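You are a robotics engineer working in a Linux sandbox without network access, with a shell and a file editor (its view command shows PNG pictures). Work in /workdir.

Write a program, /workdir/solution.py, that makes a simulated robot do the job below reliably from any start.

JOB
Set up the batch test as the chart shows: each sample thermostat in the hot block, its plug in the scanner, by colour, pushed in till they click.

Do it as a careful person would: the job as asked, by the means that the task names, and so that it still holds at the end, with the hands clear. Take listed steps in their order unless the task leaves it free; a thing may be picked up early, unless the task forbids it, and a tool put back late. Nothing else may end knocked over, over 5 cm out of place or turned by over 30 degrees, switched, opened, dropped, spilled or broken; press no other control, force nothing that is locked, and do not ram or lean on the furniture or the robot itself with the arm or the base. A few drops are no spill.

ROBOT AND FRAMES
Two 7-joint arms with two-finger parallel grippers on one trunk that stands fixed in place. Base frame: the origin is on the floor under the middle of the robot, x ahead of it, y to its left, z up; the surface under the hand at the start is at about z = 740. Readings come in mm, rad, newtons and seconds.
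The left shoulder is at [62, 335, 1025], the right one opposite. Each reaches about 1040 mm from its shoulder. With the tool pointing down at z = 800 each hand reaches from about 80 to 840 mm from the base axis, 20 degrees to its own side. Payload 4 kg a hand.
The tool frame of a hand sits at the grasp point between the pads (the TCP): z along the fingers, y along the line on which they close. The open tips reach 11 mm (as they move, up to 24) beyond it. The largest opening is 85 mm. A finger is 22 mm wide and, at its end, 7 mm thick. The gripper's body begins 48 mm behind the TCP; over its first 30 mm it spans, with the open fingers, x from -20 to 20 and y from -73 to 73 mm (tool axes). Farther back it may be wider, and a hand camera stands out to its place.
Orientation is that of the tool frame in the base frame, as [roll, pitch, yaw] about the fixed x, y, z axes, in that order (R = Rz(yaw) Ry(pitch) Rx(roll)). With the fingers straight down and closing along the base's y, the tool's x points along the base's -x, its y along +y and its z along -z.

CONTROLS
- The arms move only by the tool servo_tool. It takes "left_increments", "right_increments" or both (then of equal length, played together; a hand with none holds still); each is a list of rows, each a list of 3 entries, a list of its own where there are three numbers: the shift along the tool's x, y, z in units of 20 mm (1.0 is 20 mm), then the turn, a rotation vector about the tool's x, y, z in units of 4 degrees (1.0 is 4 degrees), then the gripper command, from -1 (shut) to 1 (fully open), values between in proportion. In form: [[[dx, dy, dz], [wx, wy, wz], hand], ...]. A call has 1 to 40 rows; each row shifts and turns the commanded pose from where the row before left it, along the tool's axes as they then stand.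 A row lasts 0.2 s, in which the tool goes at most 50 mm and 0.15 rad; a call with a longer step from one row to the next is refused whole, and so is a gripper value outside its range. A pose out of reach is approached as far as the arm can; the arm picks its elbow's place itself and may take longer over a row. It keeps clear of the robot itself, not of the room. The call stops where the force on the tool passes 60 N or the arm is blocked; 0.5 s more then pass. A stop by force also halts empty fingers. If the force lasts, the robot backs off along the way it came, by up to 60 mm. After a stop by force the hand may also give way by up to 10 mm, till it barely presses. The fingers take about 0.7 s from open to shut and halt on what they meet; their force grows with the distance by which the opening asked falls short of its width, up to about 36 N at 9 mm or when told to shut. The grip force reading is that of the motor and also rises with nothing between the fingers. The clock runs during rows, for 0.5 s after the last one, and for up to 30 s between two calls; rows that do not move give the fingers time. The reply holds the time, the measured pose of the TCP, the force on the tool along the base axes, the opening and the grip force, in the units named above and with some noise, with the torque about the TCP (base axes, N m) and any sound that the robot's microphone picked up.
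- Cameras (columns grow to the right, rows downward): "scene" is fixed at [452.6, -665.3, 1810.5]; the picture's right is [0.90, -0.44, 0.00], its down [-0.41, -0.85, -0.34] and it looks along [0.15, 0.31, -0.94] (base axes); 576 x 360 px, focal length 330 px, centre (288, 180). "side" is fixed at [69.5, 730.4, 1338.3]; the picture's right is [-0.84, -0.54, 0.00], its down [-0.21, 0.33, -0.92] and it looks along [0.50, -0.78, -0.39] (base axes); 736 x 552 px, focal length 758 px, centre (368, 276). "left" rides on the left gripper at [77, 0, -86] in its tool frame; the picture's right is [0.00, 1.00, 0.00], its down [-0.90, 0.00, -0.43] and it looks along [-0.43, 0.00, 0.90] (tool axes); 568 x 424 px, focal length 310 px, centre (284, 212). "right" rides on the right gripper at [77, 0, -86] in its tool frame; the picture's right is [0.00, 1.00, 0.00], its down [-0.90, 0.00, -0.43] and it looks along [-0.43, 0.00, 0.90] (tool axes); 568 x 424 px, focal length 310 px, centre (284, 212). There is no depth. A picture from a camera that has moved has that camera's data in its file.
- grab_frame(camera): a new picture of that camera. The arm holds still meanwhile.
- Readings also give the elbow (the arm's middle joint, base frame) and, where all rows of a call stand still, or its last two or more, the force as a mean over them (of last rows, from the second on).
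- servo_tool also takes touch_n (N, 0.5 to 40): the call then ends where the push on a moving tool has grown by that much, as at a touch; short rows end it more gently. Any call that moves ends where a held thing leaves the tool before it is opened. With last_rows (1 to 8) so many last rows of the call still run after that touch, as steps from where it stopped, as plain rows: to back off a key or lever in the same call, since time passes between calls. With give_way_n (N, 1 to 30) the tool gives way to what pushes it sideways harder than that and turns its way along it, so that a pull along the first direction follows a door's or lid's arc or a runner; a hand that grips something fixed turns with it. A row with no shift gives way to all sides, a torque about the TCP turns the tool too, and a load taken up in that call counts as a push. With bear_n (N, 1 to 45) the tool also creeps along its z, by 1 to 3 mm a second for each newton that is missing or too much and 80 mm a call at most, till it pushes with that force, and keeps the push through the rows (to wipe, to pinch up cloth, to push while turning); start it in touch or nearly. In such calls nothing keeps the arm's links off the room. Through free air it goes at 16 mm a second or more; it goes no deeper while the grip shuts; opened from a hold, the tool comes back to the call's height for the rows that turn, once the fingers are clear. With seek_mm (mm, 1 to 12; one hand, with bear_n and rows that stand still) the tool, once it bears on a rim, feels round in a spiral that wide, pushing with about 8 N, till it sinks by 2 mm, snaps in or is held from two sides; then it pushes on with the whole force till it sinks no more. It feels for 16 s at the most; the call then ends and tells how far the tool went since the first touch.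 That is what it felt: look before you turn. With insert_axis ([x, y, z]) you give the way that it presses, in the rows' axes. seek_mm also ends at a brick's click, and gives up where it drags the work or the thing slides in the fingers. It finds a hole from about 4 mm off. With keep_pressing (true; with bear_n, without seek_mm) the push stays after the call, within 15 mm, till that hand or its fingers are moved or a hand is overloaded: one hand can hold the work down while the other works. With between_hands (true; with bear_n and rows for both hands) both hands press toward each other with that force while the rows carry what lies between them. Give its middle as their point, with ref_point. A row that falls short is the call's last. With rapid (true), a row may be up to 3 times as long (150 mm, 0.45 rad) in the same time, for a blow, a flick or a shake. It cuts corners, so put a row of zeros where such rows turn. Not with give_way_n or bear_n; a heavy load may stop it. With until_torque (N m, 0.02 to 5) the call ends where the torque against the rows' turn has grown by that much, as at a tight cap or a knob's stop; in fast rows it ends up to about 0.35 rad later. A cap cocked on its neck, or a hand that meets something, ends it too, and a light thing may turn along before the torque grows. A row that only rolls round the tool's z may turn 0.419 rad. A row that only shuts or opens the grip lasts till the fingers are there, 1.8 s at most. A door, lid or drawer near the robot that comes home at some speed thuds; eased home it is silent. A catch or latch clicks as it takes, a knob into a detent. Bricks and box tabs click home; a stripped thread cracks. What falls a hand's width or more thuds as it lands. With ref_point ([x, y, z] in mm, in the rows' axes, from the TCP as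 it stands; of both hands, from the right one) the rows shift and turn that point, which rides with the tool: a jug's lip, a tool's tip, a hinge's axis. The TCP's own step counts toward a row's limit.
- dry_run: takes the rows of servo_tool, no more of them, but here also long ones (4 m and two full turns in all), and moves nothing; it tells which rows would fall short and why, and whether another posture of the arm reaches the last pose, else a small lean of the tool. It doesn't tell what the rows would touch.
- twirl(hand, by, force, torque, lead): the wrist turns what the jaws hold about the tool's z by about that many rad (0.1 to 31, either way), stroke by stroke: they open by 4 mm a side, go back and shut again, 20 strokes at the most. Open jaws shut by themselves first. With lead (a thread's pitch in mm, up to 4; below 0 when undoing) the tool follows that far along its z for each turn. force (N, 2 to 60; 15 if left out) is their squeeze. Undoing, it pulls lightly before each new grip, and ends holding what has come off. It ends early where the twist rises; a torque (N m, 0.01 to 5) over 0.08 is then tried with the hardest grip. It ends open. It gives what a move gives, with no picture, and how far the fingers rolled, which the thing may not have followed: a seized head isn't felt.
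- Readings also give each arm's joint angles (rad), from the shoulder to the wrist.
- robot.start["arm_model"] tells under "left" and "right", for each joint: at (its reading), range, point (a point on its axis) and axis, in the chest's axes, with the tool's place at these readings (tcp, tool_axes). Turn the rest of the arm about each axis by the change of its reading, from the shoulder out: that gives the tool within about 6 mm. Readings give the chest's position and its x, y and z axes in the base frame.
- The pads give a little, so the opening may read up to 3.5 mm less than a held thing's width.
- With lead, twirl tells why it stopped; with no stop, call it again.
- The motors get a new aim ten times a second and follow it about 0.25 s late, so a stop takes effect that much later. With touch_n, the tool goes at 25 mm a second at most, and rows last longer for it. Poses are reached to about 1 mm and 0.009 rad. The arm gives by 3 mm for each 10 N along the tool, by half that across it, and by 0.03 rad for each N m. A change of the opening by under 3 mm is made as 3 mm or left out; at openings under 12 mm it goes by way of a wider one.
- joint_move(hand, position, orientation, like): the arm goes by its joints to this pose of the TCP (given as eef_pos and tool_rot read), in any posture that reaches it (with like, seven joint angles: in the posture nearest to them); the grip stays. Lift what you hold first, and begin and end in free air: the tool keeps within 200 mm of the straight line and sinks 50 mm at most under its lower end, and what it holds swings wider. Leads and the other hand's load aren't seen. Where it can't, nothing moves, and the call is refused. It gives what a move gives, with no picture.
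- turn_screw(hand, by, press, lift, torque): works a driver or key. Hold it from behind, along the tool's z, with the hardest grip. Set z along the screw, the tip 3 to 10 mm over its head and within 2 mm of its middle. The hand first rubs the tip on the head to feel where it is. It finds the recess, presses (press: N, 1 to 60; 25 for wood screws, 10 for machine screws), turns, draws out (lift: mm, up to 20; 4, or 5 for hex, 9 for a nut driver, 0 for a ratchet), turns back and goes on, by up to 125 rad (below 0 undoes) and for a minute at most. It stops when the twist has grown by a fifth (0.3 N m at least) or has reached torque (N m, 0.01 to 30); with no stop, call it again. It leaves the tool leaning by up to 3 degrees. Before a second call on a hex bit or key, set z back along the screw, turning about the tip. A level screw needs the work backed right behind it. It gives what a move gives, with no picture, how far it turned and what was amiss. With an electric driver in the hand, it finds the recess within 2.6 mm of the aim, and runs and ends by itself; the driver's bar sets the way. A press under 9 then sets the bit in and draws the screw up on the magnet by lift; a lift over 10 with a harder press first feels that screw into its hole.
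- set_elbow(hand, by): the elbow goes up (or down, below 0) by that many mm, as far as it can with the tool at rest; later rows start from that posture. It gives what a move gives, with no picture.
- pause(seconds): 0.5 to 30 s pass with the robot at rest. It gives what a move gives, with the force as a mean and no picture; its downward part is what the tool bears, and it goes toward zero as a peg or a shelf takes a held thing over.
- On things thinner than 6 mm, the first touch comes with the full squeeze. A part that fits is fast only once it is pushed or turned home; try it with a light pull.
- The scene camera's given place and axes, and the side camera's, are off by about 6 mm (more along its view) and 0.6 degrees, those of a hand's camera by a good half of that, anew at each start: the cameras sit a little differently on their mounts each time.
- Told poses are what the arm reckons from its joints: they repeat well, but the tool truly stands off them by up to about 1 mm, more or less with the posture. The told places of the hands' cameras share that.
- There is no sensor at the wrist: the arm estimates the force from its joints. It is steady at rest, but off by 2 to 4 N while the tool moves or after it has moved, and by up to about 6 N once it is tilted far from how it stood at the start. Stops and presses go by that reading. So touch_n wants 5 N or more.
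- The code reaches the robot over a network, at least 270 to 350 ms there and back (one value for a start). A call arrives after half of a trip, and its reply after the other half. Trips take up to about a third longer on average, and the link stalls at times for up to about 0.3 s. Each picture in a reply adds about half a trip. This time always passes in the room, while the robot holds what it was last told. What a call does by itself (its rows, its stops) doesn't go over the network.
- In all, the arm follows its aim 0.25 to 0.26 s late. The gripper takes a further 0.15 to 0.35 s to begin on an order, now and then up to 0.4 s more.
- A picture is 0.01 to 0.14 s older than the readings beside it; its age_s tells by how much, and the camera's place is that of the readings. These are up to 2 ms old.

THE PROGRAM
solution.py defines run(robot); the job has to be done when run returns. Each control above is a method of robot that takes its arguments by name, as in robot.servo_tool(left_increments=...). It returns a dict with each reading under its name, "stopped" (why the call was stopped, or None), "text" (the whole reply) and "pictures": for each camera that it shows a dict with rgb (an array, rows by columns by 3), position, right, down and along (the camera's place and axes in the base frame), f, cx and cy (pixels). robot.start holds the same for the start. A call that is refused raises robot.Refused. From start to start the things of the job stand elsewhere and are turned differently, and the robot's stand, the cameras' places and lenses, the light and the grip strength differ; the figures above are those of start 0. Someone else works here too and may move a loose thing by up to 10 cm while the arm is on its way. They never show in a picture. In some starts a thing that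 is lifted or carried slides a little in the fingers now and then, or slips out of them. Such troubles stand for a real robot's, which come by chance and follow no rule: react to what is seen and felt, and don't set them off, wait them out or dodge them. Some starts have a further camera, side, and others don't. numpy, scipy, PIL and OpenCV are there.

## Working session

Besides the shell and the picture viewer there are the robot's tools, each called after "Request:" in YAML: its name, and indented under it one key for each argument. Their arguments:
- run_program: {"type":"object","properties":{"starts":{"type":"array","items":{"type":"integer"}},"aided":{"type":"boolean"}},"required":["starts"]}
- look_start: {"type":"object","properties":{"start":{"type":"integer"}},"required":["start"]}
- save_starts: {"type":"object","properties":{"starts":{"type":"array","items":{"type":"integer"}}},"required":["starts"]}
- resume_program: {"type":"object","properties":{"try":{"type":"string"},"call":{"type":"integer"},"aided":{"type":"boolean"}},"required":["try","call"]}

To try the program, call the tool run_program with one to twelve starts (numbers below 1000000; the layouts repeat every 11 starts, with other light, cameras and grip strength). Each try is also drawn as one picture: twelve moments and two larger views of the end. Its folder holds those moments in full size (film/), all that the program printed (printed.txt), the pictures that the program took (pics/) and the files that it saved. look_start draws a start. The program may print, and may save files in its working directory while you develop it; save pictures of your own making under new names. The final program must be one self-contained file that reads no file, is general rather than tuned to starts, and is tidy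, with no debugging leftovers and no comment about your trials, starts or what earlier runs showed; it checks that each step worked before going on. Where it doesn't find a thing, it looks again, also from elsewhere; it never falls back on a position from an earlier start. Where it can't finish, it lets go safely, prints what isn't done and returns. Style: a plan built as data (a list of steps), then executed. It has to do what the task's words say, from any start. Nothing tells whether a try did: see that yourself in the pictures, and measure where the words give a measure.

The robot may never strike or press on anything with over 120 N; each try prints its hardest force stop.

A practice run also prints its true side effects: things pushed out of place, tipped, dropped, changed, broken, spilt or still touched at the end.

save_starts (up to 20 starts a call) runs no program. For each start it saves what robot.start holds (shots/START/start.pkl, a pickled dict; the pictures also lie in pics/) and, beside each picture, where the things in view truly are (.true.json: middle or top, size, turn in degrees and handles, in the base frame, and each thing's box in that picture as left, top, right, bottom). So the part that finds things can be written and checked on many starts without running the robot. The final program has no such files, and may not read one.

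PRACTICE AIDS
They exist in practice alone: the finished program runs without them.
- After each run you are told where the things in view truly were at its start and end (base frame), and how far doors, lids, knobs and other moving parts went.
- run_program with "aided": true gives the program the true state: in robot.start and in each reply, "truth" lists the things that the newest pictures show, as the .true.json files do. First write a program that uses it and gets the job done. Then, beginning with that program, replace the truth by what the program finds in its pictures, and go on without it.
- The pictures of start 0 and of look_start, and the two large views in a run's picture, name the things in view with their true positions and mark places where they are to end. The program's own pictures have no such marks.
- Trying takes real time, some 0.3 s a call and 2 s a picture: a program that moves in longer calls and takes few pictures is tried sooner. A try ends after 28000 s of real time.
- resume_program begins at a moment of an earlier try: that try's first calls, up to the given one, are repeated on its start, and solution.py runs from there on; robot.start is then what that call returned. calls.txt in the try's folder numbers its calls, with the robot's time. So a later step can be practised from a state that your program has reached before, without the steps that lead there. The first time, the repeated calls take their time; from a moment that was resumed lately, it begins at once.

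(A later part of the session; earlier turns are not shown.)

```bash
cd /workdir && sed -n 1,420p solution.py
```

```text
"""Batch test set-up: six sample thermostats into the hot block, their plugs into the scanner.

The job is a list of steps (see make_plan) that run() works through.  Lengths are in mm,
angles in rad.  A frame is a 4 x 4 matrix.  Three kinds of frame are used:
  panel  origin on the bench under the middle of a box's front, x into the box, z up
  end    origin in the middle of the front of a thermostat's or plug's body, x along its nose
  tool   the robot's own tool frame
A point of the "plan view" is the complex number x + iy in the hot block's panel frame.
"""
import functools
import itertools
from collections import namedtuple

import cv2
import numpy as np
from scipy import ndimage, sparse
from scipy.optimize import least_squares, minimize
from scipy.sparse.csgraph import dijkstra
from scipy.spatial.transform import Rotation

# ----------------------------------------------------------------------------- the equipment

COLOURS = ("red", "orange", "yellow", "green", "blue", "white")    # channels 1 to 6 of the chart
KINDS = ("thermostat", "plug")
NAMES = tuple(itertools.product(COLOURS, KINDS))                   # the twelve ends of the six leads
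HANDS = ("left", "right")

Box = namedtuple("Box", "name pitch half_width depth")
BOXES = {"thermostat": Box("hot block", 42.0, 130.0, 112.0),
         "plug": Box("scanner", 38.0, 118.0, 110.0)}
BOX_HEIGHT = 90.0
BOX_SPACING = 280.0        # the scanner stands about this far to the right of the hot block
SOCKET_HEIGHT = 45.0
LABEL_HEIGHT = 71.5
BENCH_HEIGHT = 740.0
BENCH_FRONT = -230.0       # the bench's edges in the hot block's panel frame
BENCH_RIGHT = -680.0
LINK, LINKS = 14.0, 31     # a lead, from the front of one end's body to the other's, as a chain
BOOT = 30.0                # the cord leaves an end this far, or two links, behind the front of its body
PIVOT = 14.0               # an end gripped askew turns about a point this far behind the front of its body

Shape = namedtuple("Shape", "length width height nose")
SHAPES = {"thermostat": Shape(22.0, 18.0, 10.0, 12.0), "plug": Shape(24.0, 13.0, 11.0, 10.0)}

# Chromaticity of each paint after dividing the picture by the bench's colour.
TINTS = {"red": (0.32, -0.165, -0.155), "orange": (0.28, -0.07, -0.21), "yellow": (0.2, 0.025, -0.225),
         "green": (-0.075, 0.1, -0.025), "blue": (-0.14, -0.08, 0.22), "grey": (0.02, -0.04, 0.02)}


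def partner(name):
    """The other end of the same lead."""
    return name[0], KINDS[1 - KINDS.index(name[1])]


# ----------------------------------------------------------------------------- geometry

def rot(axis, angle):
    """Rotation matrix about the x (0), y (1) or z (2) axis."""
    c, s = np.cos(angle), np.sin(angle)
    i, j = (axis + 1) % 3, (axis + 2) % 3
    matrix = np.eye(3)
    matrix[i, i], matrix[i, j], matrix[j, i], matrix[j, j] = c, -s, s, c
    return matrix


def frame(position=(0, 0, 0), rotation=np.eye(3)):
    matrix = np.eye(4)
    matrix[:3, :3], matrix[:3, 3] = rotation, position
    return matrix


def level_frame(x, y, z, yaw):
    return frame((x, y, z), rot(2, yaw))


def skewed(yaw, ahead=0.0):
    """The change of an end's frame when it turns between the fingers and slides ahead."""
    return level_frame(ahead - PIVOT, 0, 0, yaw) @ frame((PIVOT, 0, 0))


def inverse(pose):
    return frame(-pose[:3, :3].T @ pose[:3, 3], pose[:3, :3].T)


def apply(pose, points):
    return np.asarray(points, float) @ pose[:3, :3].T + pose[:3, 3]


def shifted(pose, offset):
    """The pose moved by an offset along the base axes."""
    return frame(pose[:3, 3] + offset, pose[:3, :3])


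def yaw_of(pose):
    return np.arctan2(pose[1, 0], pose[0, 0])


def wrap(angle):
    return (angle + np.pi) % (2 * np.pi) - np.pi


def turn_between(a, b):
    """Rotation vector from pose a to pose b, in a's axes."""
    return Rotation.from_matrix(a[:3, :3].T @ b[:3, :3]).as_rotvec()


def distance_between(a, b):
    return np.linalg.norm(b[:3, 3] - a[:3, 3])


def angle_between(a, b):
    return np.linalg.norm(turn_between(a, b))


def blend(a, b, share):
    turn = Rotation.from_rotvec(turn_between(a, b) * share).as_matrix()
    return frame(a[:3, 3] + (b[:3, 3] - a[:3, 3]) * share, a[:3, :3] @ turn)


def corners(xs, ys, zs):
    return np.array(list(itertools.product(xs, ys, zs)), float)


def hand_down(yaw, tilt):
    """Fingers down and swung by tilt toward yaw, with the camera on that side, above them."""
    return rot(2, yaw) @ rot(1, -tilt) @ np.diag([1.0, -1.0, -1.0])


def socket_frame(panel, kind, colour):
    """Where an end's frame lies once it is home."""
    return panel @ frame((0, (2.5 - COLOURS.index(colour)) * BOXES[kind].pitch, SOCKET_HEIGHT))


# ----------------------------------------------------------------------------- the gripper's shape

CAMERA_MOUNT = np.array([77.0, 0.0, -86.0])
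CAMERA_LOOK = np.array([-0.43, 0.0, 0.903])


def tip_reach(opening):
    """How far the finger tips stand beyond the TCP."""
    return np.sqrt(57.5 ** 2 - (opening / 2 - 5.7) ** 2) - 33.0


def finger_parts(opening):
    """Both fingers as convex parts; each is two rectangles (half width, y from, y to, z)."""
    gap, tip = opening / 2, tip_reach(opening)
    knuckle = 66.0 + (opening - 30.0) * 0.06
    parts = [((11, gap, gap + 7.5, tip), (11, gap, gap + 7.5, tip - 38)),
             ((8, gap + 6, gap + 12, tip - 2), (8, gap + 6, gap + 16, tip - 36)),
             ((13.5, gap + 1, gap + 20, tip - 37), (13.5, gap + 1, gap + 33, tip - 54)),
             ((19.5, gap + 1, gap + 15, tip - 42), (19.5, 6, 22, -78)),
             ((11, gap + 18, gap + 33, tip - 54), (11, knuckle - 16, knuckle, -72))]
    return [np.vstack([corners((-x, x), (side * y0, side * y1), (z,)) for x, y0, y1, z in part])
            for part in parts for side in (1, -1)]


@functools.lru_cache(maxsize=None)
def hand_points(opening):
    """Points along the edges of the fingers, the gripper's body, the cameras and the wrist."""
    parts = finger_parts(opening) + [corners((-38, 38), (-38, 38), (-78, -150)),
                                     corners((40, 102), (-20, 20), (-68, -125)),
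                                     corners((-48, 95), (-48, 48), (-135, -200)),
                                     corners((-48, 48), (-48, 48), (-200, -340))]
    a, b = np.triu_indices(8, 1)
    return np.vstack([part[a] + (part[b] - part[a]) * share for part in parts for share in np.linspace(0, 1, 5)])


# ----------------------------------------------------------------------------- pictures

class Picture:
    """A camera picture with its place; pictures of a hand camera also keep the hand's state."""

    def __init__(self, data, tool=None, opening=None):
        self.rgb = np.asarray(data["rgb"])[..., :3].astype(np.float32)
        u, _, vt = np.linalg.svd(np.column_stack([data["right"], data["down"], data["along"]]))
        self.told = frame(data["position"], u @ vt)
        self.pose = self.told
        self.focal, self.centre = float(data["f"]), np.array([data["cx"], data["cy"]]) - 0.5
        self.tool, self.opening = tool, opening
        self.size = np.array(self.rgb.shape[1::-1])

    def correct(self, mount_error):
        """Allow for the camera's mounting error (shift in mm, then turn in mrad)."""
        self.pose = self.told @ frame(mount_error[:3], Rotation.from_rotvec(mount_error[3:] / 1000).as_matrix())
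        return self

    def project(self, points):
        local = (np.asarray(points, float) - self.pose[:3, 3]) @ self.pose[:3, :3]
        return self.centre + self.focal * local[..., :2] / np.maximum(local[..., 2:], 5.0)

    def on_level(self, pixels, z):
        """Where the rays through these pixels meet the height z."""
        flat = (np.asarray(pixels, float) - self.centre) / self.focal
        rays = flat @ self.pose[:3, :2].T + self.pose[:3, 2]
        return self.pose[:3, 3] + rays * (z - self.pose[2, 3]) / np.minimum(rays[..., 2:], -0.05)

    def inside(self, pixels, margin=0):
        return np.all((pixels >= margin) & (pixels <= self.size - 1 - margin), axis=-1)

    def silhouette(self, parts, grow=0):
        """Mask of the pixels that convex parts, given in the base frame, cover."""
        mask = np.zeros(self.rgb.shape[:2], np.uint8)
        for part in parts:
            a, b = np.triu_indices(len(part), 1)
            points = np.vstack([part[a] + (part[b] - part[a]) * s for s in np.linspace(0, 1, 9)])
            points = points[(points - self.pose[:3, 3]) @ self.pose[:3, 2] > 10]
            if len(points) > 2:
                cv2.fillConvexPoly(mask, cv2.convexHull(self.project(points).round().astype(np.int32)), 1)
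        return cv2.dilate(mask, np.ones((2 * grow + 1, 2 * grow + 1), np.uint8)) > 0

    def finger_mask(self, grow=3):
        if self.tool is None:
            return np.zeros(self.rgb.shape[:2], bool)
        return self.silhouette([apply(self.tool, part) for part in finger_parts(self.opening)], grow)


def sample(image, pixels):
    """Bilinear values of an image at an array of (column, row) places; 0 outside of it."""
    flat = pixels.reshape(-1, pixels.shape[-2], 2).astype(np.float32)
    return cv2.remap(image, flat, None, cv2.INTER_LINEAR).reshape(pixels.shape[:-1] + image.shape[2:])


def ramp(values, low, high):
    return np.clip((values - low) / (high - low), 0, 1)


def surface_maps(picture):
    """How much each pixel looks like each paint or material, from 0 to 1."""
    rgb = cv2.GaussianBlur(picture.rgb, (0, 0), 0.7) + 3.0
    red, green, blue = rgb[::3, ::3].reshape(-1, 3).T
    greenish = (green > 1.08 * red) & (green > 1.03 * blue) & (green < 1.7 * red) & (green > 45)
    pixels = rgb[::3, ::3].reshape(-1, 3)[greenish]
    if len(pixels) < 200:
        pixels = np.array([[110.0, 137.0, 113.0]])
    bench = np.median(pixels[pixels[:, 1] >= np.percentile(pixels[:, 1], 55)], axis=0)
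    ratio = rgb / bench
    tint = ratio / ratio.sum(2, keepdims=True) - 1 / 3
    brightness = ratio.mean(2)

    plain = ((np.linalg.norm(tint, axis=2) < 0.022) & (brightness > 0.55) & (brightness < 1.3)).astype(np.float32)
    small = cv2.GaussianBlur(np.dstack([plain, plain * brightness])[::4, ::4].astype(np.float32), (0, 0), 7)
    light = brightness / cv2.resize((small[..., 1] + 0.01) / (small[..., 0] + 0.01), tuple(picture.size))

    maps = {}
    for colour in COLOURS[:5]:
        paint = np.array(TINTS[colour])
        share = tint @ paint / (paint @ paint)
        stray = np.linalg.norm(tint - share[..., None] * paint, axis=2)
        maps[colour] = ramp(share, 0.25, 0.65) * ramp(stray - 0.035 * np.clip(share, 0, 1.5), 0.045, 0.015)
        maps[colour] *= ramp(light, 0.18, 0.3)
    grey = np.array(TINTS["grey"])
    colourless = ramp(np.linalg.norm(tint - grey, axis=2), 0.1, 0.06)
    greyness = ramp(tint @ grey / (grey @ grey), 0.25, 0.65) * colourless
    maps["metal"] = np.maximum(greyness * ramp(light, 0.3, 0.45), colourless * ramp(light, 1.2, 1.4))
    maps["white"] = colourless * ramp(light + 0.35 * greyness, 1.15, 1.5)
    maps["black"] = ramp(light, 0.62, 0.38) * ramp(np.linalg.norm(tint - grey, axis=2), 0.2, 0.12)
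    maps["brown"] = ramp(light, 0.95, 0.7) * ramp(tint[..., 0], 0.03, 0.07)
    maps["brass"] = ramp(tint[..., 0] - tint[..., 2], 0.08, 0.2) * ramp(tint[..., 1], -0.08, -0.04)
    maps["dark"] = ramp(light, 0.85, 0.55)
    maps["bench"] = ramp(np.linalg.norm(tint, axis=2), 0.04, 0.02)
    return {name: values.astype(np.float32) for name, values in maps.items()}


def blobs(mask, least):
    count, _, stats, centres = cv2.connectedComponentsWithStats(mask.astype(np.uint8))
    return centres[1:count][stats[1:count, cv2.CC_STAT_AREA] >= least]


# ----------------------------------------------------------------------------- finding the boxes

def both_panels(hot_block):
    return {"thermostat": hot_block, "plug": hot_block @ frame((0, -BOX_SPACING, 0))}


def station_marks():
    """Telltale spots of the two boxes in the hot block's panel frame, by what they look like."""
    marks = {colour: [] for colour in COLOURS[:5]}
    for kind, panel in both_panels(np.eye(4)).items():
        for colour in marks:
            y = socket_frame(panel, kind, colour)[1, 3]
            marks[colour] += [(11, y + dy, BOX_HEIGHT) for dy in (-7, 0, 7)] + [(0, y + 9, LABEL_HEIGHT)]
    marks["yellow"] += [(36, y, BOX_HEIGHT) for y in (-30, 0, 30)]
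    marks["metal"] = [(36, y, BOX_HEIGHT) for y in (-110, -75, 75, 110)]
    marks["dark"] = [(72, -BOX_SPACING + y, BOX_HEIGHT) for y in (-70, 70)]
    marks["bench"] = [(-70, y, 0) for y in (80, -30, -140, -250, -360)] + [(40, 215, 0), (40, -490, 0)]
    return {name: np.array(points, float) for name, points in marks.items()}


def guess_station(pictures):
    """Rough places of the hot block's panel as (score, frame), best first, from its colour labels."""
    marks, all_maps = station_marks(), [surface_maps(picture) for picture in pictures]
    guesses = []
    for picture, maps in zip(pictures, all_maps):
        spots = {i: picture.on_level(blobs(maps[COLOURS[i]] > 0.5, 4), BENCH_HEIGHT + BOX_HEIGHT)[:, :2]
                 for i in range(5)}
        for (i, j), kind in itertools.product(itertools.combinations(range(5), 2), KINDS):
            pitch = BOXES[kind].pitch
            for a, b in itertools.product(spots[i], spots[j]):
                if j - i > 1 and abs(np.hypot(*(a - b)) / (pitch * (j - i)) - 1) < 0.12:
                    yaw = np.arctan2(*(a - b)[::-1]) - np.pi / 2
                    y = (2.5 - (i + j) / 2) * pitch - (kind == "plug") * BOX_SPACING
                    guesses.append(level_frame(*(a + b) / 2, BENCH_HEIGHT, yaw) @ frame((-11, -y, 0)))
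    guesses = [guess for guess in guesses if 350 < np.hypot(*guess[:2, 3]) < 1100 and guess[:3, 0] @ guess[:3, 3] > 0]
    if not guesses:
        return []
    poses, scores = np.array(guesses), np.zeros(len(guesses))
    for picture, maps in zip(pictures, all_maps):
        for name, points in marks.items():
            world = np.einsum("gij,pj->gpi", poses[:, :3, :3], points) + poses[:, None, :3, 3]
            evidence = cv2.dilate(maps[name], np.ones((3, 3), np.uint8))
            scores += sample(evidence, picture.project(world)).sum(1) * (0.3 if name == "bench" else 1.0)
    best = []
    for k in np.argsort(-scores):
        if all(np.linalg.norm(poses[k, :3, 3] - other[:3, 3]) > 60 for _, other in best):
            best.append((scores[k], poses[k]))
    return best[:4]


def panel_patch(picture, centre, half_width, half_height, scale):
    """The picture as seen square to a panel, round a frame that lies in it."""
    right, down = np.meshgrid(np.arange(-half_width * scale, half_width * scale + 1) / scale,
                              np.arange(-half_height * scale, half_height * scale + 1) / scale)
    points = apply(centre, np.dstack([np.zeros_like(right), -right, -down]))
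    return sample(picture.rgb, picture.project(points))


def find_mark(picture, centre, mark, search):
    """The pixel at the middle of a label or an empty socket expected near a frame, or None."""
    scale = 3
    half_width, half_height = {"label": (17, 14), "top label": (17, 10), "thermostat": (12, 7), "plug": (7, 7)}[mark]
    patch = panel_patch(picture, centre, half_width + search, half_height + search, scale)
    x, y = np.abs(np.meshgrid(np.arange(-half_width * scale, half_width * scale + 1) / scale,
                              np.arange(-half_height * scale, half_height * scale + 1) / scale))
    if mark not in KINDS:
        outside = np.maximum(x - half_width, y - half_height) + 3.2
        patch = cv2.GaussianBlur(patch, (0, 0), 1)
        edges = (cv2.Sobel(patch, -1, 1, 0) ** 2 + cv2.Sobel(patch, -1, 0, 1) ** 2).sum(2) ** 0.25
        match = cv2.matchTemplate(edges, np.exp(-outside ** 2 / 1.3).astype(np.float32), cv2.TM_CCOEFF_NORMED,
                                  mask=(outside > -2).astype(np.float32))
    else:
        outside = np.maximum(x - 8.7, y - 4.0) if mark == "thermostat" else np.hypot(x, y) - 3.3
        match = cv2.matchTemplate(patch.mean(2), ramp(outside, -0.4, 0.4).astype(np.float32), cv2.TM_CCOEFF_NORMED)
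    match = np.nan_to_num(match, posinf=0, neginf=0)
    row, column = np.unravel_index(match.argmax(), match.shape)
    at_border = min(row, column) == 0 or max(row, column) == len(match) - 1
    if at_border or match[row, column] < (0.85 if mark in KINDS else 0.68):
        return None
    offsets = []
    for index, (a, b, c) in ((column, match[row, column - 1:column + 2]), (row, match[row - 1:row + 2, column])):
        offsets.append((index + 0.5 * (a - c) / min(a - 2 * b + c, -1e-9)) / scale - search)
    return picture.project(apply(centre, (0, -offsets[0], -offsets[1])))


def find_marks(picture, panel, kind, search):
    """The labels and empty sockets of one box in a picture, as (points in the panel, pixels)."""
    points, pixels, hidden = [], [], picture.finger_mask(grow=12)
    marks = {kind: np.eye(4), "label": frame((0.4, 0, LABEL_HEIGHT - SOCKET_HEIGHT)),
             "top label": frame((11, 0, BOX_HEIGHT - SOCKET_HEIGHT), rot(1, np.pi / 2))}
    for colour, mark in itertools.product(COLOURS, marks):
        local = socket_frame(np.eye(4), kind, colour) @ marks[mark]
        centre = panel @ local
        sight, expected = centre[:3, 3] - picture.pose[:3, 3], picture.project(centre[:3, 3])
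        distance = np.linalg.norm(sight)
        if distance > 450 or sight @ centre[:3, 0] < 0.4 * distance or not picture.inside(expected, 20):
            continue
        pixel = None if hidden[int(expected[1]), int(expected[0])] else find_mark(picture, centre, mark, search)
        if pixel is not None:
            points.append(local[:3, 3])
            pixels.append(pixel)
    return np.reshape(points, (-1, 3)), np.reshape(pixels, (-1, 2))


def adjust_station(views, panels, mounts, search):
    """Fit the panels' places and the cameras' mounting errors to pictures given as (hand, picture).

    Returns the new panels, the new errors, the marks found on each box and the misfit in pixels."""
    seen = [(hand, picture, kind) + find_marks(picture.correct(mounts[hand]), panels[kind], kind, search)
            for hand, picture in views for kind in KINDS]
    seen = [entry for entry in seen if len(entry[3]) >= 3]
    counts = {kind: sum(len(entry[3]) for entry in seen if entry[2] == kind) for kind in KINDS}
    if not seen:
        return panels, mounts, counts, np.inf

    def unpack(x):
        hot_block = panels["thermostat"] @ level_frame(*x[:3], x[3] / 200)
        scanner = both_panels(hot_block)["plug"] @ level_frame(x[4], x[5], 0, x[6] / 200)
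        return {"thermostat": hot_block, "plug": scanner}, {"left": x[7:13], "right": x[13:19]}

    def misfit(x):
        new_panels, new_mounts = unpack(x)
        errors = [(picture.correct(new_mounts[hand]).project(apply(new_panels[kind], points)) - pixels).ravel()
                  for hand, picture, kind, points, pixels in seen]
        height = (new_panels["plug"][2, 3] - BENCH_HEIGHT) / 0.2
        return np.concatenate([x[7:] / np.tile([4, 4, 4, 8, 8, 8], 2), x[4:7] / 20, [height]] + errors)

    fit = least_squares(misfit, np.concatenate([np.zeros(7), mounts["left"], mounts["right"]]), loss="soft_l1")
    return (*unpack(fit.x), counts, float(np.median(np.abs(misfit(fit.x)[16:]))))


# ----------------------------------------------------------------------------- finding the ends of the leads

End = namedtuple("End", "name pose score on_edge", defaults=(False,))


def block_surface(xs, half_width, half_height, step, faces="tlr"):
    """Points with outward normals on faces of a block: top, left, right, back, front."""
    def spread(low, high):
        count = max(1, round((high - low) / step))
        return low + (np.arange(count) + 0.5) * (high - low) / count

    x, y, z = spread(*xs), spread(-half_width, half_width), spread(-half_height, half_height)
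    layout = {"t": (corners(x, y, [half_height]), (0, 0, 1)), "l": (corners(x, [half_width], z), (0, 1, 0)),
              "r": (corners(x, [-half_width], z), (0, -1, 0)), "b": (corners([xs[0]], y, z), (-1, 0, 0)),
              "f": (corners([xs[1]], y, z), (1, 0, 0))}
    return np.vstack([np.hstack([layout[f][0], np.tile(layout[f][1], (len(layout[f][0]), 1))]) for f in faces])


def rod_surface(xs, radius, step):
    """Points with outward normals round a rod on the x axis."""
```

```bash
cd /workdir && sed -n 420,860p solution.py
```

```text
    """Points with outward normals round a rod on the x axis."""
    x = np.arange(xs[0] + step / 2, xs[1], step)
    return np.array([(at, radius * np.sin(a), radius * np.cos(a), 0, np.sin(a), np.cos(a))
                     for at in x for a in np.radians((-90, -45, 0, 45, 90))])


def surround(xs, half_width, half_height, step):
    """Points just outside the two long sides of a block; those count that face the camera."""
    x, y = np.arange(xs[0] + step / 2, xs[1], step), half_width + 2.5
    return np.array([(at, side * y, -facing * half_height, 0, facing * side, 0.15)
                     for at in x for side in (1, -1) for facing in (1, -1)])


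def end_model(kind, on_edge, step):
    """An end's look as a list of (surface, weight, points with normals); "paint" is its colour."""
    def block(xs, *halves, faces="tlr"):
        return block_surface(xs, *(halves[::-1] if on_edge else halves), step, faces)

    if kind == "plug":
        body = block((-24, 0), 6.5, 5.5, faces="tlrbf")
        body = body[(body[:, 3] == 0) | (np.hypot(body[:, 1], body[:, 2]) > 4)]
        return [("paint", 0.48, body), ("black", 0.17, rod_surface((-31, -24.5), 2.4, step)),
                ("cord", 0.1, rod_surface((-42, -32), 0.8, step)), ("metal", 0.05, rod_surface((2, 9), 1.6, step)),
                ("clear", 0.2, surround((-24, 0), 6.5, 5.5, step))]
    case = block((-8.3, 0), 8.8, 4.8)
    on_plate = (case[:, 5] > 0) & (np.abs(case[:, 1]) < 5.5) & (np.abs(case[:, 0] + 3.2) < 2.5) & (not on_edge)
    case = np.vstack([case[~on_plate], block((0, 12), 8, 3.5, faces="tlrf")])
    parts = [("paint", 0.34, block((-16.8, -8.3), 9, 5)), ("metal", 0.2, case),
             ("brown", 0.05, block((-22, -20.3), 7.5, 4, faces="tb")),
             ("white", 0.08, rod_surface((-30, -23), 2.0, step)), ("cord", 0.1, rod_surface((-41, -31), 0.8, step)),
             ("clear", 0.15, surround((-20, 10), *((5, 9) if on_edge else (9, 5)), step))]
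    return parts if on_edge else parts + [("brass", 0.08, block((-4.8, -1.6), 4.5, 5, faces="t"))]


LIES = (("plug", False), ("thermostat", False), ("thermostat", True))      # a thermostat may stand on its edge
COARSE_MODELS = {lie: end_model(*lie, 3.5) for lie in LIES}
FINE_MODELS = {lie: end_model(*lie, 1.2) for lie in LIES}


def box_corners(panel, kind, grow=0.0):
    box = BOXES[kind]
    return apply(panel, corners((-grow, box.depth + grow), (-box.half_width - grow, box.half_width + grow),
                                (0, BOX_HEIGHT + grow)))


def end_corners(pose, kind):
    """The corners of a block round an end, from its nose to its boot."""
    shape = SHAPES[kind]
    return apply(pose, corners((-BOOT - 1, shape.nose), (-shape.width / 2, shape.width / 2),
                               (-shape.height / 2, shape.height / 2)))


def end_top(pose, kind):
    """Points on the top of an end's body that have to be in view to tell its place well."""
    shape = SHAPES[kind]
    return apply(pose, corners((2 - shape.length, -4), (3 - shape.width / 2, shape.width / 2 - 3), (shape.height / 2,)))


CELL = 1.5
GRID = np.dstack(np.meshgrid(np.arange(BENCH_FRONT - 70, 240, CELL), np.arange(BENCH_RIGHT - 60, 500, CELL), [0.0]))
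PLAN_VIEW = GRID[..., 0] + 1j * GRID[..., 1]
BARE, UNSEEN = -1, -2      # a cell of the plan view holds one of these or the index of a cord's colour


class Scene:
    """What one picture shows; what the fingers and the given solids cover counts as unknown."""

    def __init__(self, picture, hot_block, solids=()):
        self.picture, self.hot_block = picture, hot_block
        self.maps = surface_maps(picture)
        self.hidden = picture.finger_mask() | picture.silhouette(solids, 1)
        self.cache = {}

    def shows(self, points, reach, margin):
        """Whether all these points are in plain view, inside a margin of pixels and within reach of the camera."""
        pixels = self.picture.project(points)
        return (self.picture.inside(pixels, margin).all() and sample(self.hidden.astype(np.float32), pixels).max() == 0
                and np.linalg.norm(points - self.picture.pose[:3, 3], axis=1).max() < reach)

    def evidence(self, surface, colour):
        """A map from -1 (not that surface) over 0 (unknown) to 1 (that surface)."""
        key = (surface, colour if surface in ("paint", "cord", "clear") else None)
        if key not in self.cache:
            paint = self.maps[colour]
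            if surface == "cord":
                values = cv2.dilate(paint, np.ones((3, 3), np.uint8))
            elif surface == "clear":
                values = 1 - np.maximum(paint, self.maps["white"])
            else:
                values = paint if surface == "paint" else self.maps[surface]
            self.cache[key] = np.where(self.hidden, 0, 2 * values - 1).astype(np.float32)
        return self.cache[key]

    def likeness(self, model, colour, poses):
        """How well an end at each of these poses explains the picture, 1 at best."""
        total = np.zeros(len(poses))
        turns, places = poses[:, :3, :3], poses[:, None, :3, 3]
        sight = self.picture.pose[:3, 3] - poses[:, :3, 3]
        sight = np.einsum("gi,gij->gj", sight / np.linalg.norm(sight, axis=1, keepdims=True), turns)
        for surface, weight, points in model:
            facing = np.maximum(sight @ points[:, 3:].T, 0) + 1e-6
            pixels = self.picture.project(points[:, :3] @ turns.transpose(0, 2, 1) + places)
            total += weight * (sample(self.evidence(surface, colour), pixels) * facing).sum(1) / facing.sum(1)
        return total

    def body_likeness(self, name, pose, changes):
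        """How well an end that is off the bench fits at a pose, after each of these changes to it."""
        model = [part for part in FINE_MODELS[name[1], False] if part[0] not in ("cord", "clear")]
        return self.likeness(model, name[0], pose @ np.array(changes))

    def depth_in_socket(self, name, socket):
        """How far an end stands past its place in a socket (below 0: short of it), or None if it is not there."""
        depths = np.arange(-13, 3, 0.25)
        scores = self.body_likeness(name, socket, [frame((depth, 0, 0)) for depth in depths])
        depth = depths[scores.argmax()]
        return depth if scores.max() > 0.13 and -SHAPES[name[1]].nose < depth < 2 else None

    def slip(self, name, pose):
        """The change of a held end from the pose where it should be; no change unless that shows clearly."""
        slips = itertools.product(np.radians(range(-12, 13, 2)), np.arange(-12, 12, 0.5))
        changes = [np.eye(4)] + [skewed(yaw, ahead) for yaw, ahead in slips]
        scores = self.body_likeness(name, pose, changes)
        return changes[scores.argmax() if scores.max() > max(scores[0] + 0.07, 0.15) else 0]

    def fit_end(self, name, spot, on_edge=False):
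        """The best pose of an end on the bench whose painted part lies about at a spot."""
        colour, kind = name
        z = self.hot_block[2, 3] + (SHAPES[kind].width if on_edge else SHAPES[kind].height) / 2
        reach = (-8, -4, 0, 4, 8) if colour == "white" else (-3, 0, 3)
        tries = np.array([level_frame(*spot, z, yaw) for yaw in np.radians(np.arange(0, 360, 10))])
        offsets = np.array([frame((12 + x, y, 0)) for x in reach for y in (-2, 0, 2)])
        tries = (tries[:, None] @ offsets).reshape(-1, 4, 4)
        scores = self.likeness(COARSE_MODELS[kind, on_edge], colour, tries)
        if scores.max() < 0.25:
            return End(name, tries[0], 0.0)
        middle = tries[scores.argmax()] @ frame((-12, 0, 0))

        def pose(x):
            return middle @ level_frame(x[0], x[1], 0, x[2] / 15) @ frame((12, 0, 0))

        fit = minimize(lambda x: -self.likeness(FINE_MODELS[kind, on_edge], colour, pose(x)[None])[0], np.zeros(3),
                       method="Nelder-Mead", options={"initial_simplex": np.vstack([np.zeros(3), 1.5 * np.eye(3)]),
                                                      "xatol": 0.1, "fatol": 0.002})
        return End(name, pose(fit.x), -fit.fun - 0.08 * on_edge, on_edge)

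    def fit_any_way_up(self, name, spot):
        """The same, but a thermostat that fits poorly lying flat is also tried on its edge."""
        fits = [self.fit_end(name, spot)]
        if (name[1], True) in LIES and fits[0].score < 0.65:
            fits.append(self.fit_end(name, spot, on_edge=True))
        return max(fits, key=lambda end: end.score)

    def lies_over(self, colour, end):
        """Whether something of this colour shows on top of an end."""
        surfaces = ("paint",) if colour == "white" else ("paint", "metal")
        points = np.vstack([points for surface, _, points in FINE_MODELS[end.name[1], False] if surface in surfaces])
        top = points[(points[:, 5] == 1) & (np.abs(points[:, 1]) < SHAPES[end.name[1]].width / 2 - 1.5), :3]
        return np.sum(sample(self.maps[colour], self.picture.project(apply(end.pose, top))) > 0.5) > 5

    def from_above(self, values, height):
        """A map of the picture laid out on the plan view; 0 where it is hidden or far off."""
        if height not in self.cache:
            points = apply(self.hot_block, GRID + (0, 0, height))
            near = np.linalg.norm(points - self.picture.pose[:3, 3], axis=2) < 1.4 * self.picture.focal
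            self.cache[height] = np.where(near[..., None], self.picture.project(points), -9)
        return sample((values * ~self.hidden).astype(np.float32), self.cache[height])

    def beside(self, ends):
        """Mask of the pixels that these ends leave free."""
        return ~self.picture.silhouette([end_corners(end.pose, end.name[1]) for end in ends], 2)

    def cords(self, ends):
        """Which cells of the plan view the picture shows, and what each of them holds."""
        paints = np.array([self.from_above(self.maps[colour], 2.0) for colour in COLOURS])
        cells = np.where(paints.max(0) > 0.4, paints.argmax(0), BARE)
        cells[self.from_above(self.beside(ends), 2.0) < 0.9] = UNSEEN
        return self.from_above(np.ones(self.hidden.shape), 2.0) > 0.9, cells

    def painted_spots(self, values):
        """Places on the bench where a colour's map covers more than a cord's width."""
        paint = cv2.GaussianBlur(self.from_above(values, 9.0), (0, 0), 3.5 / CELL)
        peaks = (paint > 0.45) & (paint >= cv2.dilate(paint, np.ones((9, 9), np.uint8)))
        labels, count = ndimage.label(peaks)
        centres = ndimage.center_of_mass(peaks, labels, range(1, count + 1))
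        spots = [tuple(np.round(centre).astype(int)) for centre in centres]
        wide = cv2.blur(paint, (45, 45))
        spots = sorted((spot for spot in spots if wide[spot] < 0.45), key=lambda spot: wide[spot] - paint[spot])
        return [apply(self.hot_block, GRID[spot])[:2] for spot in spots[:14]]

    def find_ends(self, names):
        """Those of the named ends that lie on the bench in this picture, by name."""
        ends = {}
        for _ in range(2):         # the second round parts ends of one colour that touch each other
            free = self.beside(ends.values())
            spots = {colour: self.painted_spots(self.maps[colour] * free) for colour in {name[0] for name in names}}
            fits = [self.fit_any_way_up(name, spot) for name in names for spot in spots[name[0]]]
            for end in sorted(fits, key=lambda end: -end.score):
                middle = apply(end.pose, (-8, 0, 0))
                gaps = [np.linalg.norm(apply(other.pose, (-8, 0, 0)) - middle) for other in ends.values()]
                if end.score > 0.42 and end.name not in ends and min(gaps, default=99) > 12:
                    ends[end.name] = end
            names = [name for name in names if name not in ends and partner(name) in ends]
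        return ends


# ----------------------------------------------------------------------------- the cords

def cell_at(points):
    """Flat indices of the cells that points of the plan view lie in."""
    offsets = (np.asarray(points) - PLAN_VIEW[0, 0]) / CELL
    return np.ravel_multi_index(np.rint([offsets.imag, offsets.real]).astype(int), PLAN_VIEW.shape, mode="clip")


def neighbouring_cells():
    index = np.arange(PLAN_VIEW.size, dtype=np.int32).reshape(PLAN_VIEW.shape)
    pairs = ((index[:-1], index[1:]), (index[:, :-1], index[:, 1:]),
             (index[:-1, :-1], index[1:, 1:]), (index[:-1, 1:], index[1:, :-1]))
    a, b = (np.concatenate([pair[k].ravel() for pair in pairs]) for k in (0, 1))
    return a, b, np.abs(PLAN_VIEW.flat[a] - PLAN_VIEW.flat[b])


NEIGHBOURS = neighbouring_cells()


def distances(points, others):
    """How far each of some points of the plan view is from the nearest of some others."""
    return np.abs(np.subtract.outer(np.ravel(points), np.ravel(others))).min(1, initial=999)


def nearest(points, others):
    return distances(points, others).min(initial=999)


def length_of(points):
    return np.abs(np.diff(points)).sum()


def evenly(points, count):
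    """So many points, equally spaced along a line of points."""
    along = np.concatenate([[0], np.cumsum(np.abs(np.diff(points)))])
    return np.interp(np.linspace(0, along[-1], count), along, points)


def bending(points):
    links = np.diff(evenly(points, 2 * LINKS))
    return np.sum(np.angle(links[1:] * links[:-1].conj()) ** 2)


def cheapest_ways(cost, origin):
    """What it costs to get to each cell from a point, and a function that gives the way to a point."""
    a, b, length = NEIGHBOURS
    graph = sparse.csr_matrix(((cost[a] + cost[b]) * length / 2, (a, b)), shape=(cost.size, cost.size))
    totals, previous = dijkstra(graph, directed=False, indices=cell_at(origin), return_predecessors=True)

    def way_to(point):
        way = [cell_at(point)]
        while previous[way[-1]] >= 0:
            way.append(previous[way[-1]])
        return PLAN_VIEW.flat[way[::-1]]

    return totals, way_to


def follow_cord(cells, colour, start, goal, fronts):
    """The points along a cord from a start to a goal; with no goal, to where the cord is lost to sight.

    Where it meets itself, the way is taken that bends least, reckoned from the fronts of its ends."""
    def farthest(points, origin):
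        return points[np.abs(points - origin).argmax()]

    pieces = ndimage.label(cells == COLOURS.index(colour), np.ones((3, 3)))[0].ravel()
    own = (pieces > 0) & (np.bincount(pieces)[pieces] > 8)
    cost = np.select([own, cells.ravel() == BARE], [0.15, 30.0], 4.0)
    totals, way_to = cheapest_ways(cost, start)
    joined = PLAN_VIEW.ravel()[own & (totals < 700)]
    joined = np.append(joined[distances(joined, [start] if goal is None else [start, goal]) > 30], start)
    direct = way_to(farthest(joined, start) if goal is None else goal)
    aside = distances(joined, direct)
    if length_of(direct) > 0.72 * LINK * LINKS or np.sum(aside > 12) < 12 or (goal is None and inland(direct[-1]) < 10):
        return direct
    # That was a short cut where the cord meets itself: go out to the far bend and back by the other strand.
    out = direct if goal is None else way_to(joined[aside.argmax()])
    cost[cell_at(joined[(distances(joined, out[:-5]) < 4) & ((aside > 5) | (goal is None))])] = 3.0
    back = cheapest_ways(cost, out[-1])[1](farthest(joined[aside > 5], out[-1]) if goal is None else goal)
    way = evenly(np.append(out, back), 240)
    crossings = np.argwhere(np.triu(np.abs(np.subtract.outer(way, way)) < 9, 30))
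    ways = [way] + [np.concatenate([way[:i], way[i:j][::-1], way[j:]]) for i, j in crossings]
    return min(ways, key=lambda way: bending(np.concatenate([fronts[:1], way, fronts[1:]])))


def off_boxes(point):
    """The nearest point of the plan view that is not under the boxes."""
    left, right = BOXES["thermostat"].half_width, -BOX_SPACING - BOXES["plug"].half_width
    if point.real < 0 or not right < point.imag < left:
        return point
    return point + min(-point.real, 1j * (left - point.imag), 1j * (right - point.imag), key=abs)


def inland(point):
    """How far a point of the plan view is from the bench's edges; below 0 beyond them."""
    return np.minimum(np.real(point) - BENCH_FRONT, np.imag(point) - BENCH_RIGHT)


def drag(chain, way, anchored):
    """The shapes that a chain takes on the bench while its first point is led along a way.

    Its last point is heavy: it follows only once the chain is taut, and never if it is anchored."""
    def led(points, first):
        shape = [complex(first)]
        for follower in points[1:]:
            pull = shape[-1] - follower
            shape.append(off_boxes(shape[-1] - pull * link / abs(pull)) if abs(pull) > link else follower)
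        return shape

    link, shapes = max(LINK, np.median(np.abs(np.diff(chain)))), [[complex(point) for point in chain]]
    for point in way:
        shape, tail = shapes[-1], shapes[-1][-1]
        for _ in range(4):
            shape = led(led(shape[::-1], tail)[::-1], point)
        shapes.append(shape[:-1] + [tail] if anchored or abs(shape[-1] - tail) < 7 else shape)
    return np.array(shapes)


# ----------------------------------------------------------------------------- the arms

SHOULDERS = {"left": np.array([60.0, 330.0, 1025.0]), "right": np.array([60.0, -330.0, 1025.0])}
UPPER_ARM, FOREARM, WRIST_TO_TCP = 420.8, 314.4, 309.5
JOINT_SIGNS = {"left": np.array([-1, 1, 1, 1, 1, 1, 1]), "right": np.array([1, 1, -1, 1, -1, 1, -1])}
JOINT_LIMITS = np.array([3.05, 2.2, 3.05, 2.53, 3.05, 2.04, 3.05])
FULL_OPENING = 85.0


def from_shoulder(hand, point):
    return np.linalg.norm(point - SHOULDERS[hand])


def postures(hand, pose):
    """The postures that reach a pose with the elbow high and room to spare, as (strain, joint angles)."""
    reach = pose[:3, 3] - WRIST_TO_TCP * pose[:3, 2] - SHOULDERS[hand]
    distance = np.linalg.norm(reach)
    if not 280 < distance < UPPER_ARM + FOREARM - 9 or np.hypot(*reach[:2]) < 180:
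        return
    toward = reach / distance
    side = np.array([-toward[1], toward[0], 0]) / np.hypot(*toward[:2])
    along = (UPPER_ARM ** 2 - FOREARM ** 2 + distance ** 2) / (2 * distance)
    for swivel in (0, 0.3, -0.3, 0.6, -0.6, 0.9, -0.9):
        outward = np.cross(toward, side) * np.cos(swivel) + side * np.sin(swivel)
        upper = along * toward + np.sqrt(UPPER_ARM ** 2 - along ** 2) * outward
        turned, angles = np.eye(3), []
        for link in (upper / UPPER_ARM, (reach - upper) / FOREARM, pose[:3, 2]):
            x, y, z = turned.T @ link
            angles += [np.arctan2(y, x), np.arctan2(np.hypot(x, y), z)]
            turned = turned @ rot(2, angles[-2]) @ rot(1, angles[-1])
        angles = np.append(angles, np.arctan2(*(turned.T @ -pose[:3, 0])[1::-1]))
        for joints in (angles, wrap(angles * [1, 1, 1, 1, 1, -1, 1] + [0, 0, 0, 0, np.pi, 0, np.pi])):
            if np.all(np.abs(joints) < JOINT_LIMITS - 0.1):
                yield 2 * swivel ** 2 + joints[4] ** 2 + 0.3 * joints[6] ** 2, JOINT_SIGNS[hand] * joints


def between(poses, step, turn):
    """The way from the first pose through the others, in steps no longer than given."""
    way = []
    for a, b in zip(poses, poses[1:]):
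        count = max(distance_between(a, b) / step, angle_between(a, b) / turn, 1)
        way += [blend(a, b, share) for share in np.linspace(0, 1, int(np.ceil(count)) + 1)[1:]]
    return way


def in_reach(hand, poses):
    """Whether the hand reaches these poses and the way between them."""
    return (all(any(postures(hand, pose)) for pose in poses)
            and all(any(postures(hand, pose)) for pose in between(poses, 120, 0.6)))


class Trouble(Exception):
    """A step did not work out; the text tells what was seen or felt."""


class Arm:
    """One arm: its latest readings, the pose it was last told, and its moves."""

    def __init__(self, robot, hand):
        self.robot, self.hand = robot, hand
        self.grip, self.clicked = 1.0, False
        self.read(robot.start)
        self.aim = self.pose

    def read(self, reply):
        hand = self.hand
        if f"{hand}_eef_pos" in reply:
            rotation = Rotation.from_euler("xyz", reply[f"{hand}_tool_rot"]).as_matrix()
            self.pose = frame(reply[f"{hand}_eef_pos"], rotation)
            self.force, self.opening = np.array(reply[f"{hand}_wrist_force"]), reply[f"{hand}_opening"]
            self.joints = reply[f"{hand}_joint angles"]
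        self.clicked |= any(word in str(reply.get("heard")) for word in ("snap", "click"))
        return reply

    def rows(self, way):
        return [[((inverse(a) @ b)[:3, 3] / 20).tolist(), (np.degrees(turn_between(a, b)) / 4).tolist(), self.grip]
                for a, b in zip([self.aim] + way, way)]

    def move(self, *poses, step=45.0, turn=0.14, loaded=False, **options):
        """Go through the poses.  Returns why the arm stopped short, or None."""
        way = between([self.aim, *poses], step, turn)
        for first in range(0, len(way), 40):
            part = way[first:first + 40]
            reply = self.read(self.robot.servo_tool(**{f"{self.hand}_increments": self.rows(part)}, **options))
            if reply["stopped"]:
                self.aim = self.pose
                return reply["stopped"]
            self.aim = part[-1]
        if not loaded:
            miss = distance_between(self.pose, self.aim) + 100 * angle_between(self.pose, self.aim)
            self.aim = blend(self.aim, self.pose, 1.0 if miss > 6 else 0.3)
            if miss > 20:
                return "the hand fell short"
        return None

    def can_follow(self, poses):
        """Ask the robot whether the hand could go through these poses."""
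        reply = self.robot.dry_run(**{f"{self.hand}_increments": self.rows(between([self.aim, *poses], 400, 1.0))})
        return "every row is in reach" in reply["text"]

    def swing_to(self, pose):
        """Go to a pose by the joints, into the posture with the elbow high."""
        _, like = min(postures(self.hand, pose), key=lambda entry: entry[0], default=(0, np.zeros(7)))
        try:
            reply = self.read(self.robot.joint_move(
                hand=self.hand, position=pose[:3, 3].tolist(), like=like.tolist(),
                orientation=Rotation.from_matrix(pose[:3, :3]).as_euler("xyz").tolist()))
        except self.robot.Refused as refusal:
            raise Trouble(f"the {self.hand} arm cannot get there: {refusal}") from refusal
        self.aim = self.pose
        if reply["stopped"]:
            raise Trouble(f"the {self.hand} arm {reply['stopped']}")

    def brace_wrist(self):
        """Swing the elbow aside, so that a level push does not bear on one of the wrist's weak joints alone."""
        for _ in range(2):
            bend, roll = self.joints[5:]
            if -self.pose[2, 2] * max(abs(np.cos(roll)), abs(np.sin(roll) * np.sin(bend))) > 0.62:
```

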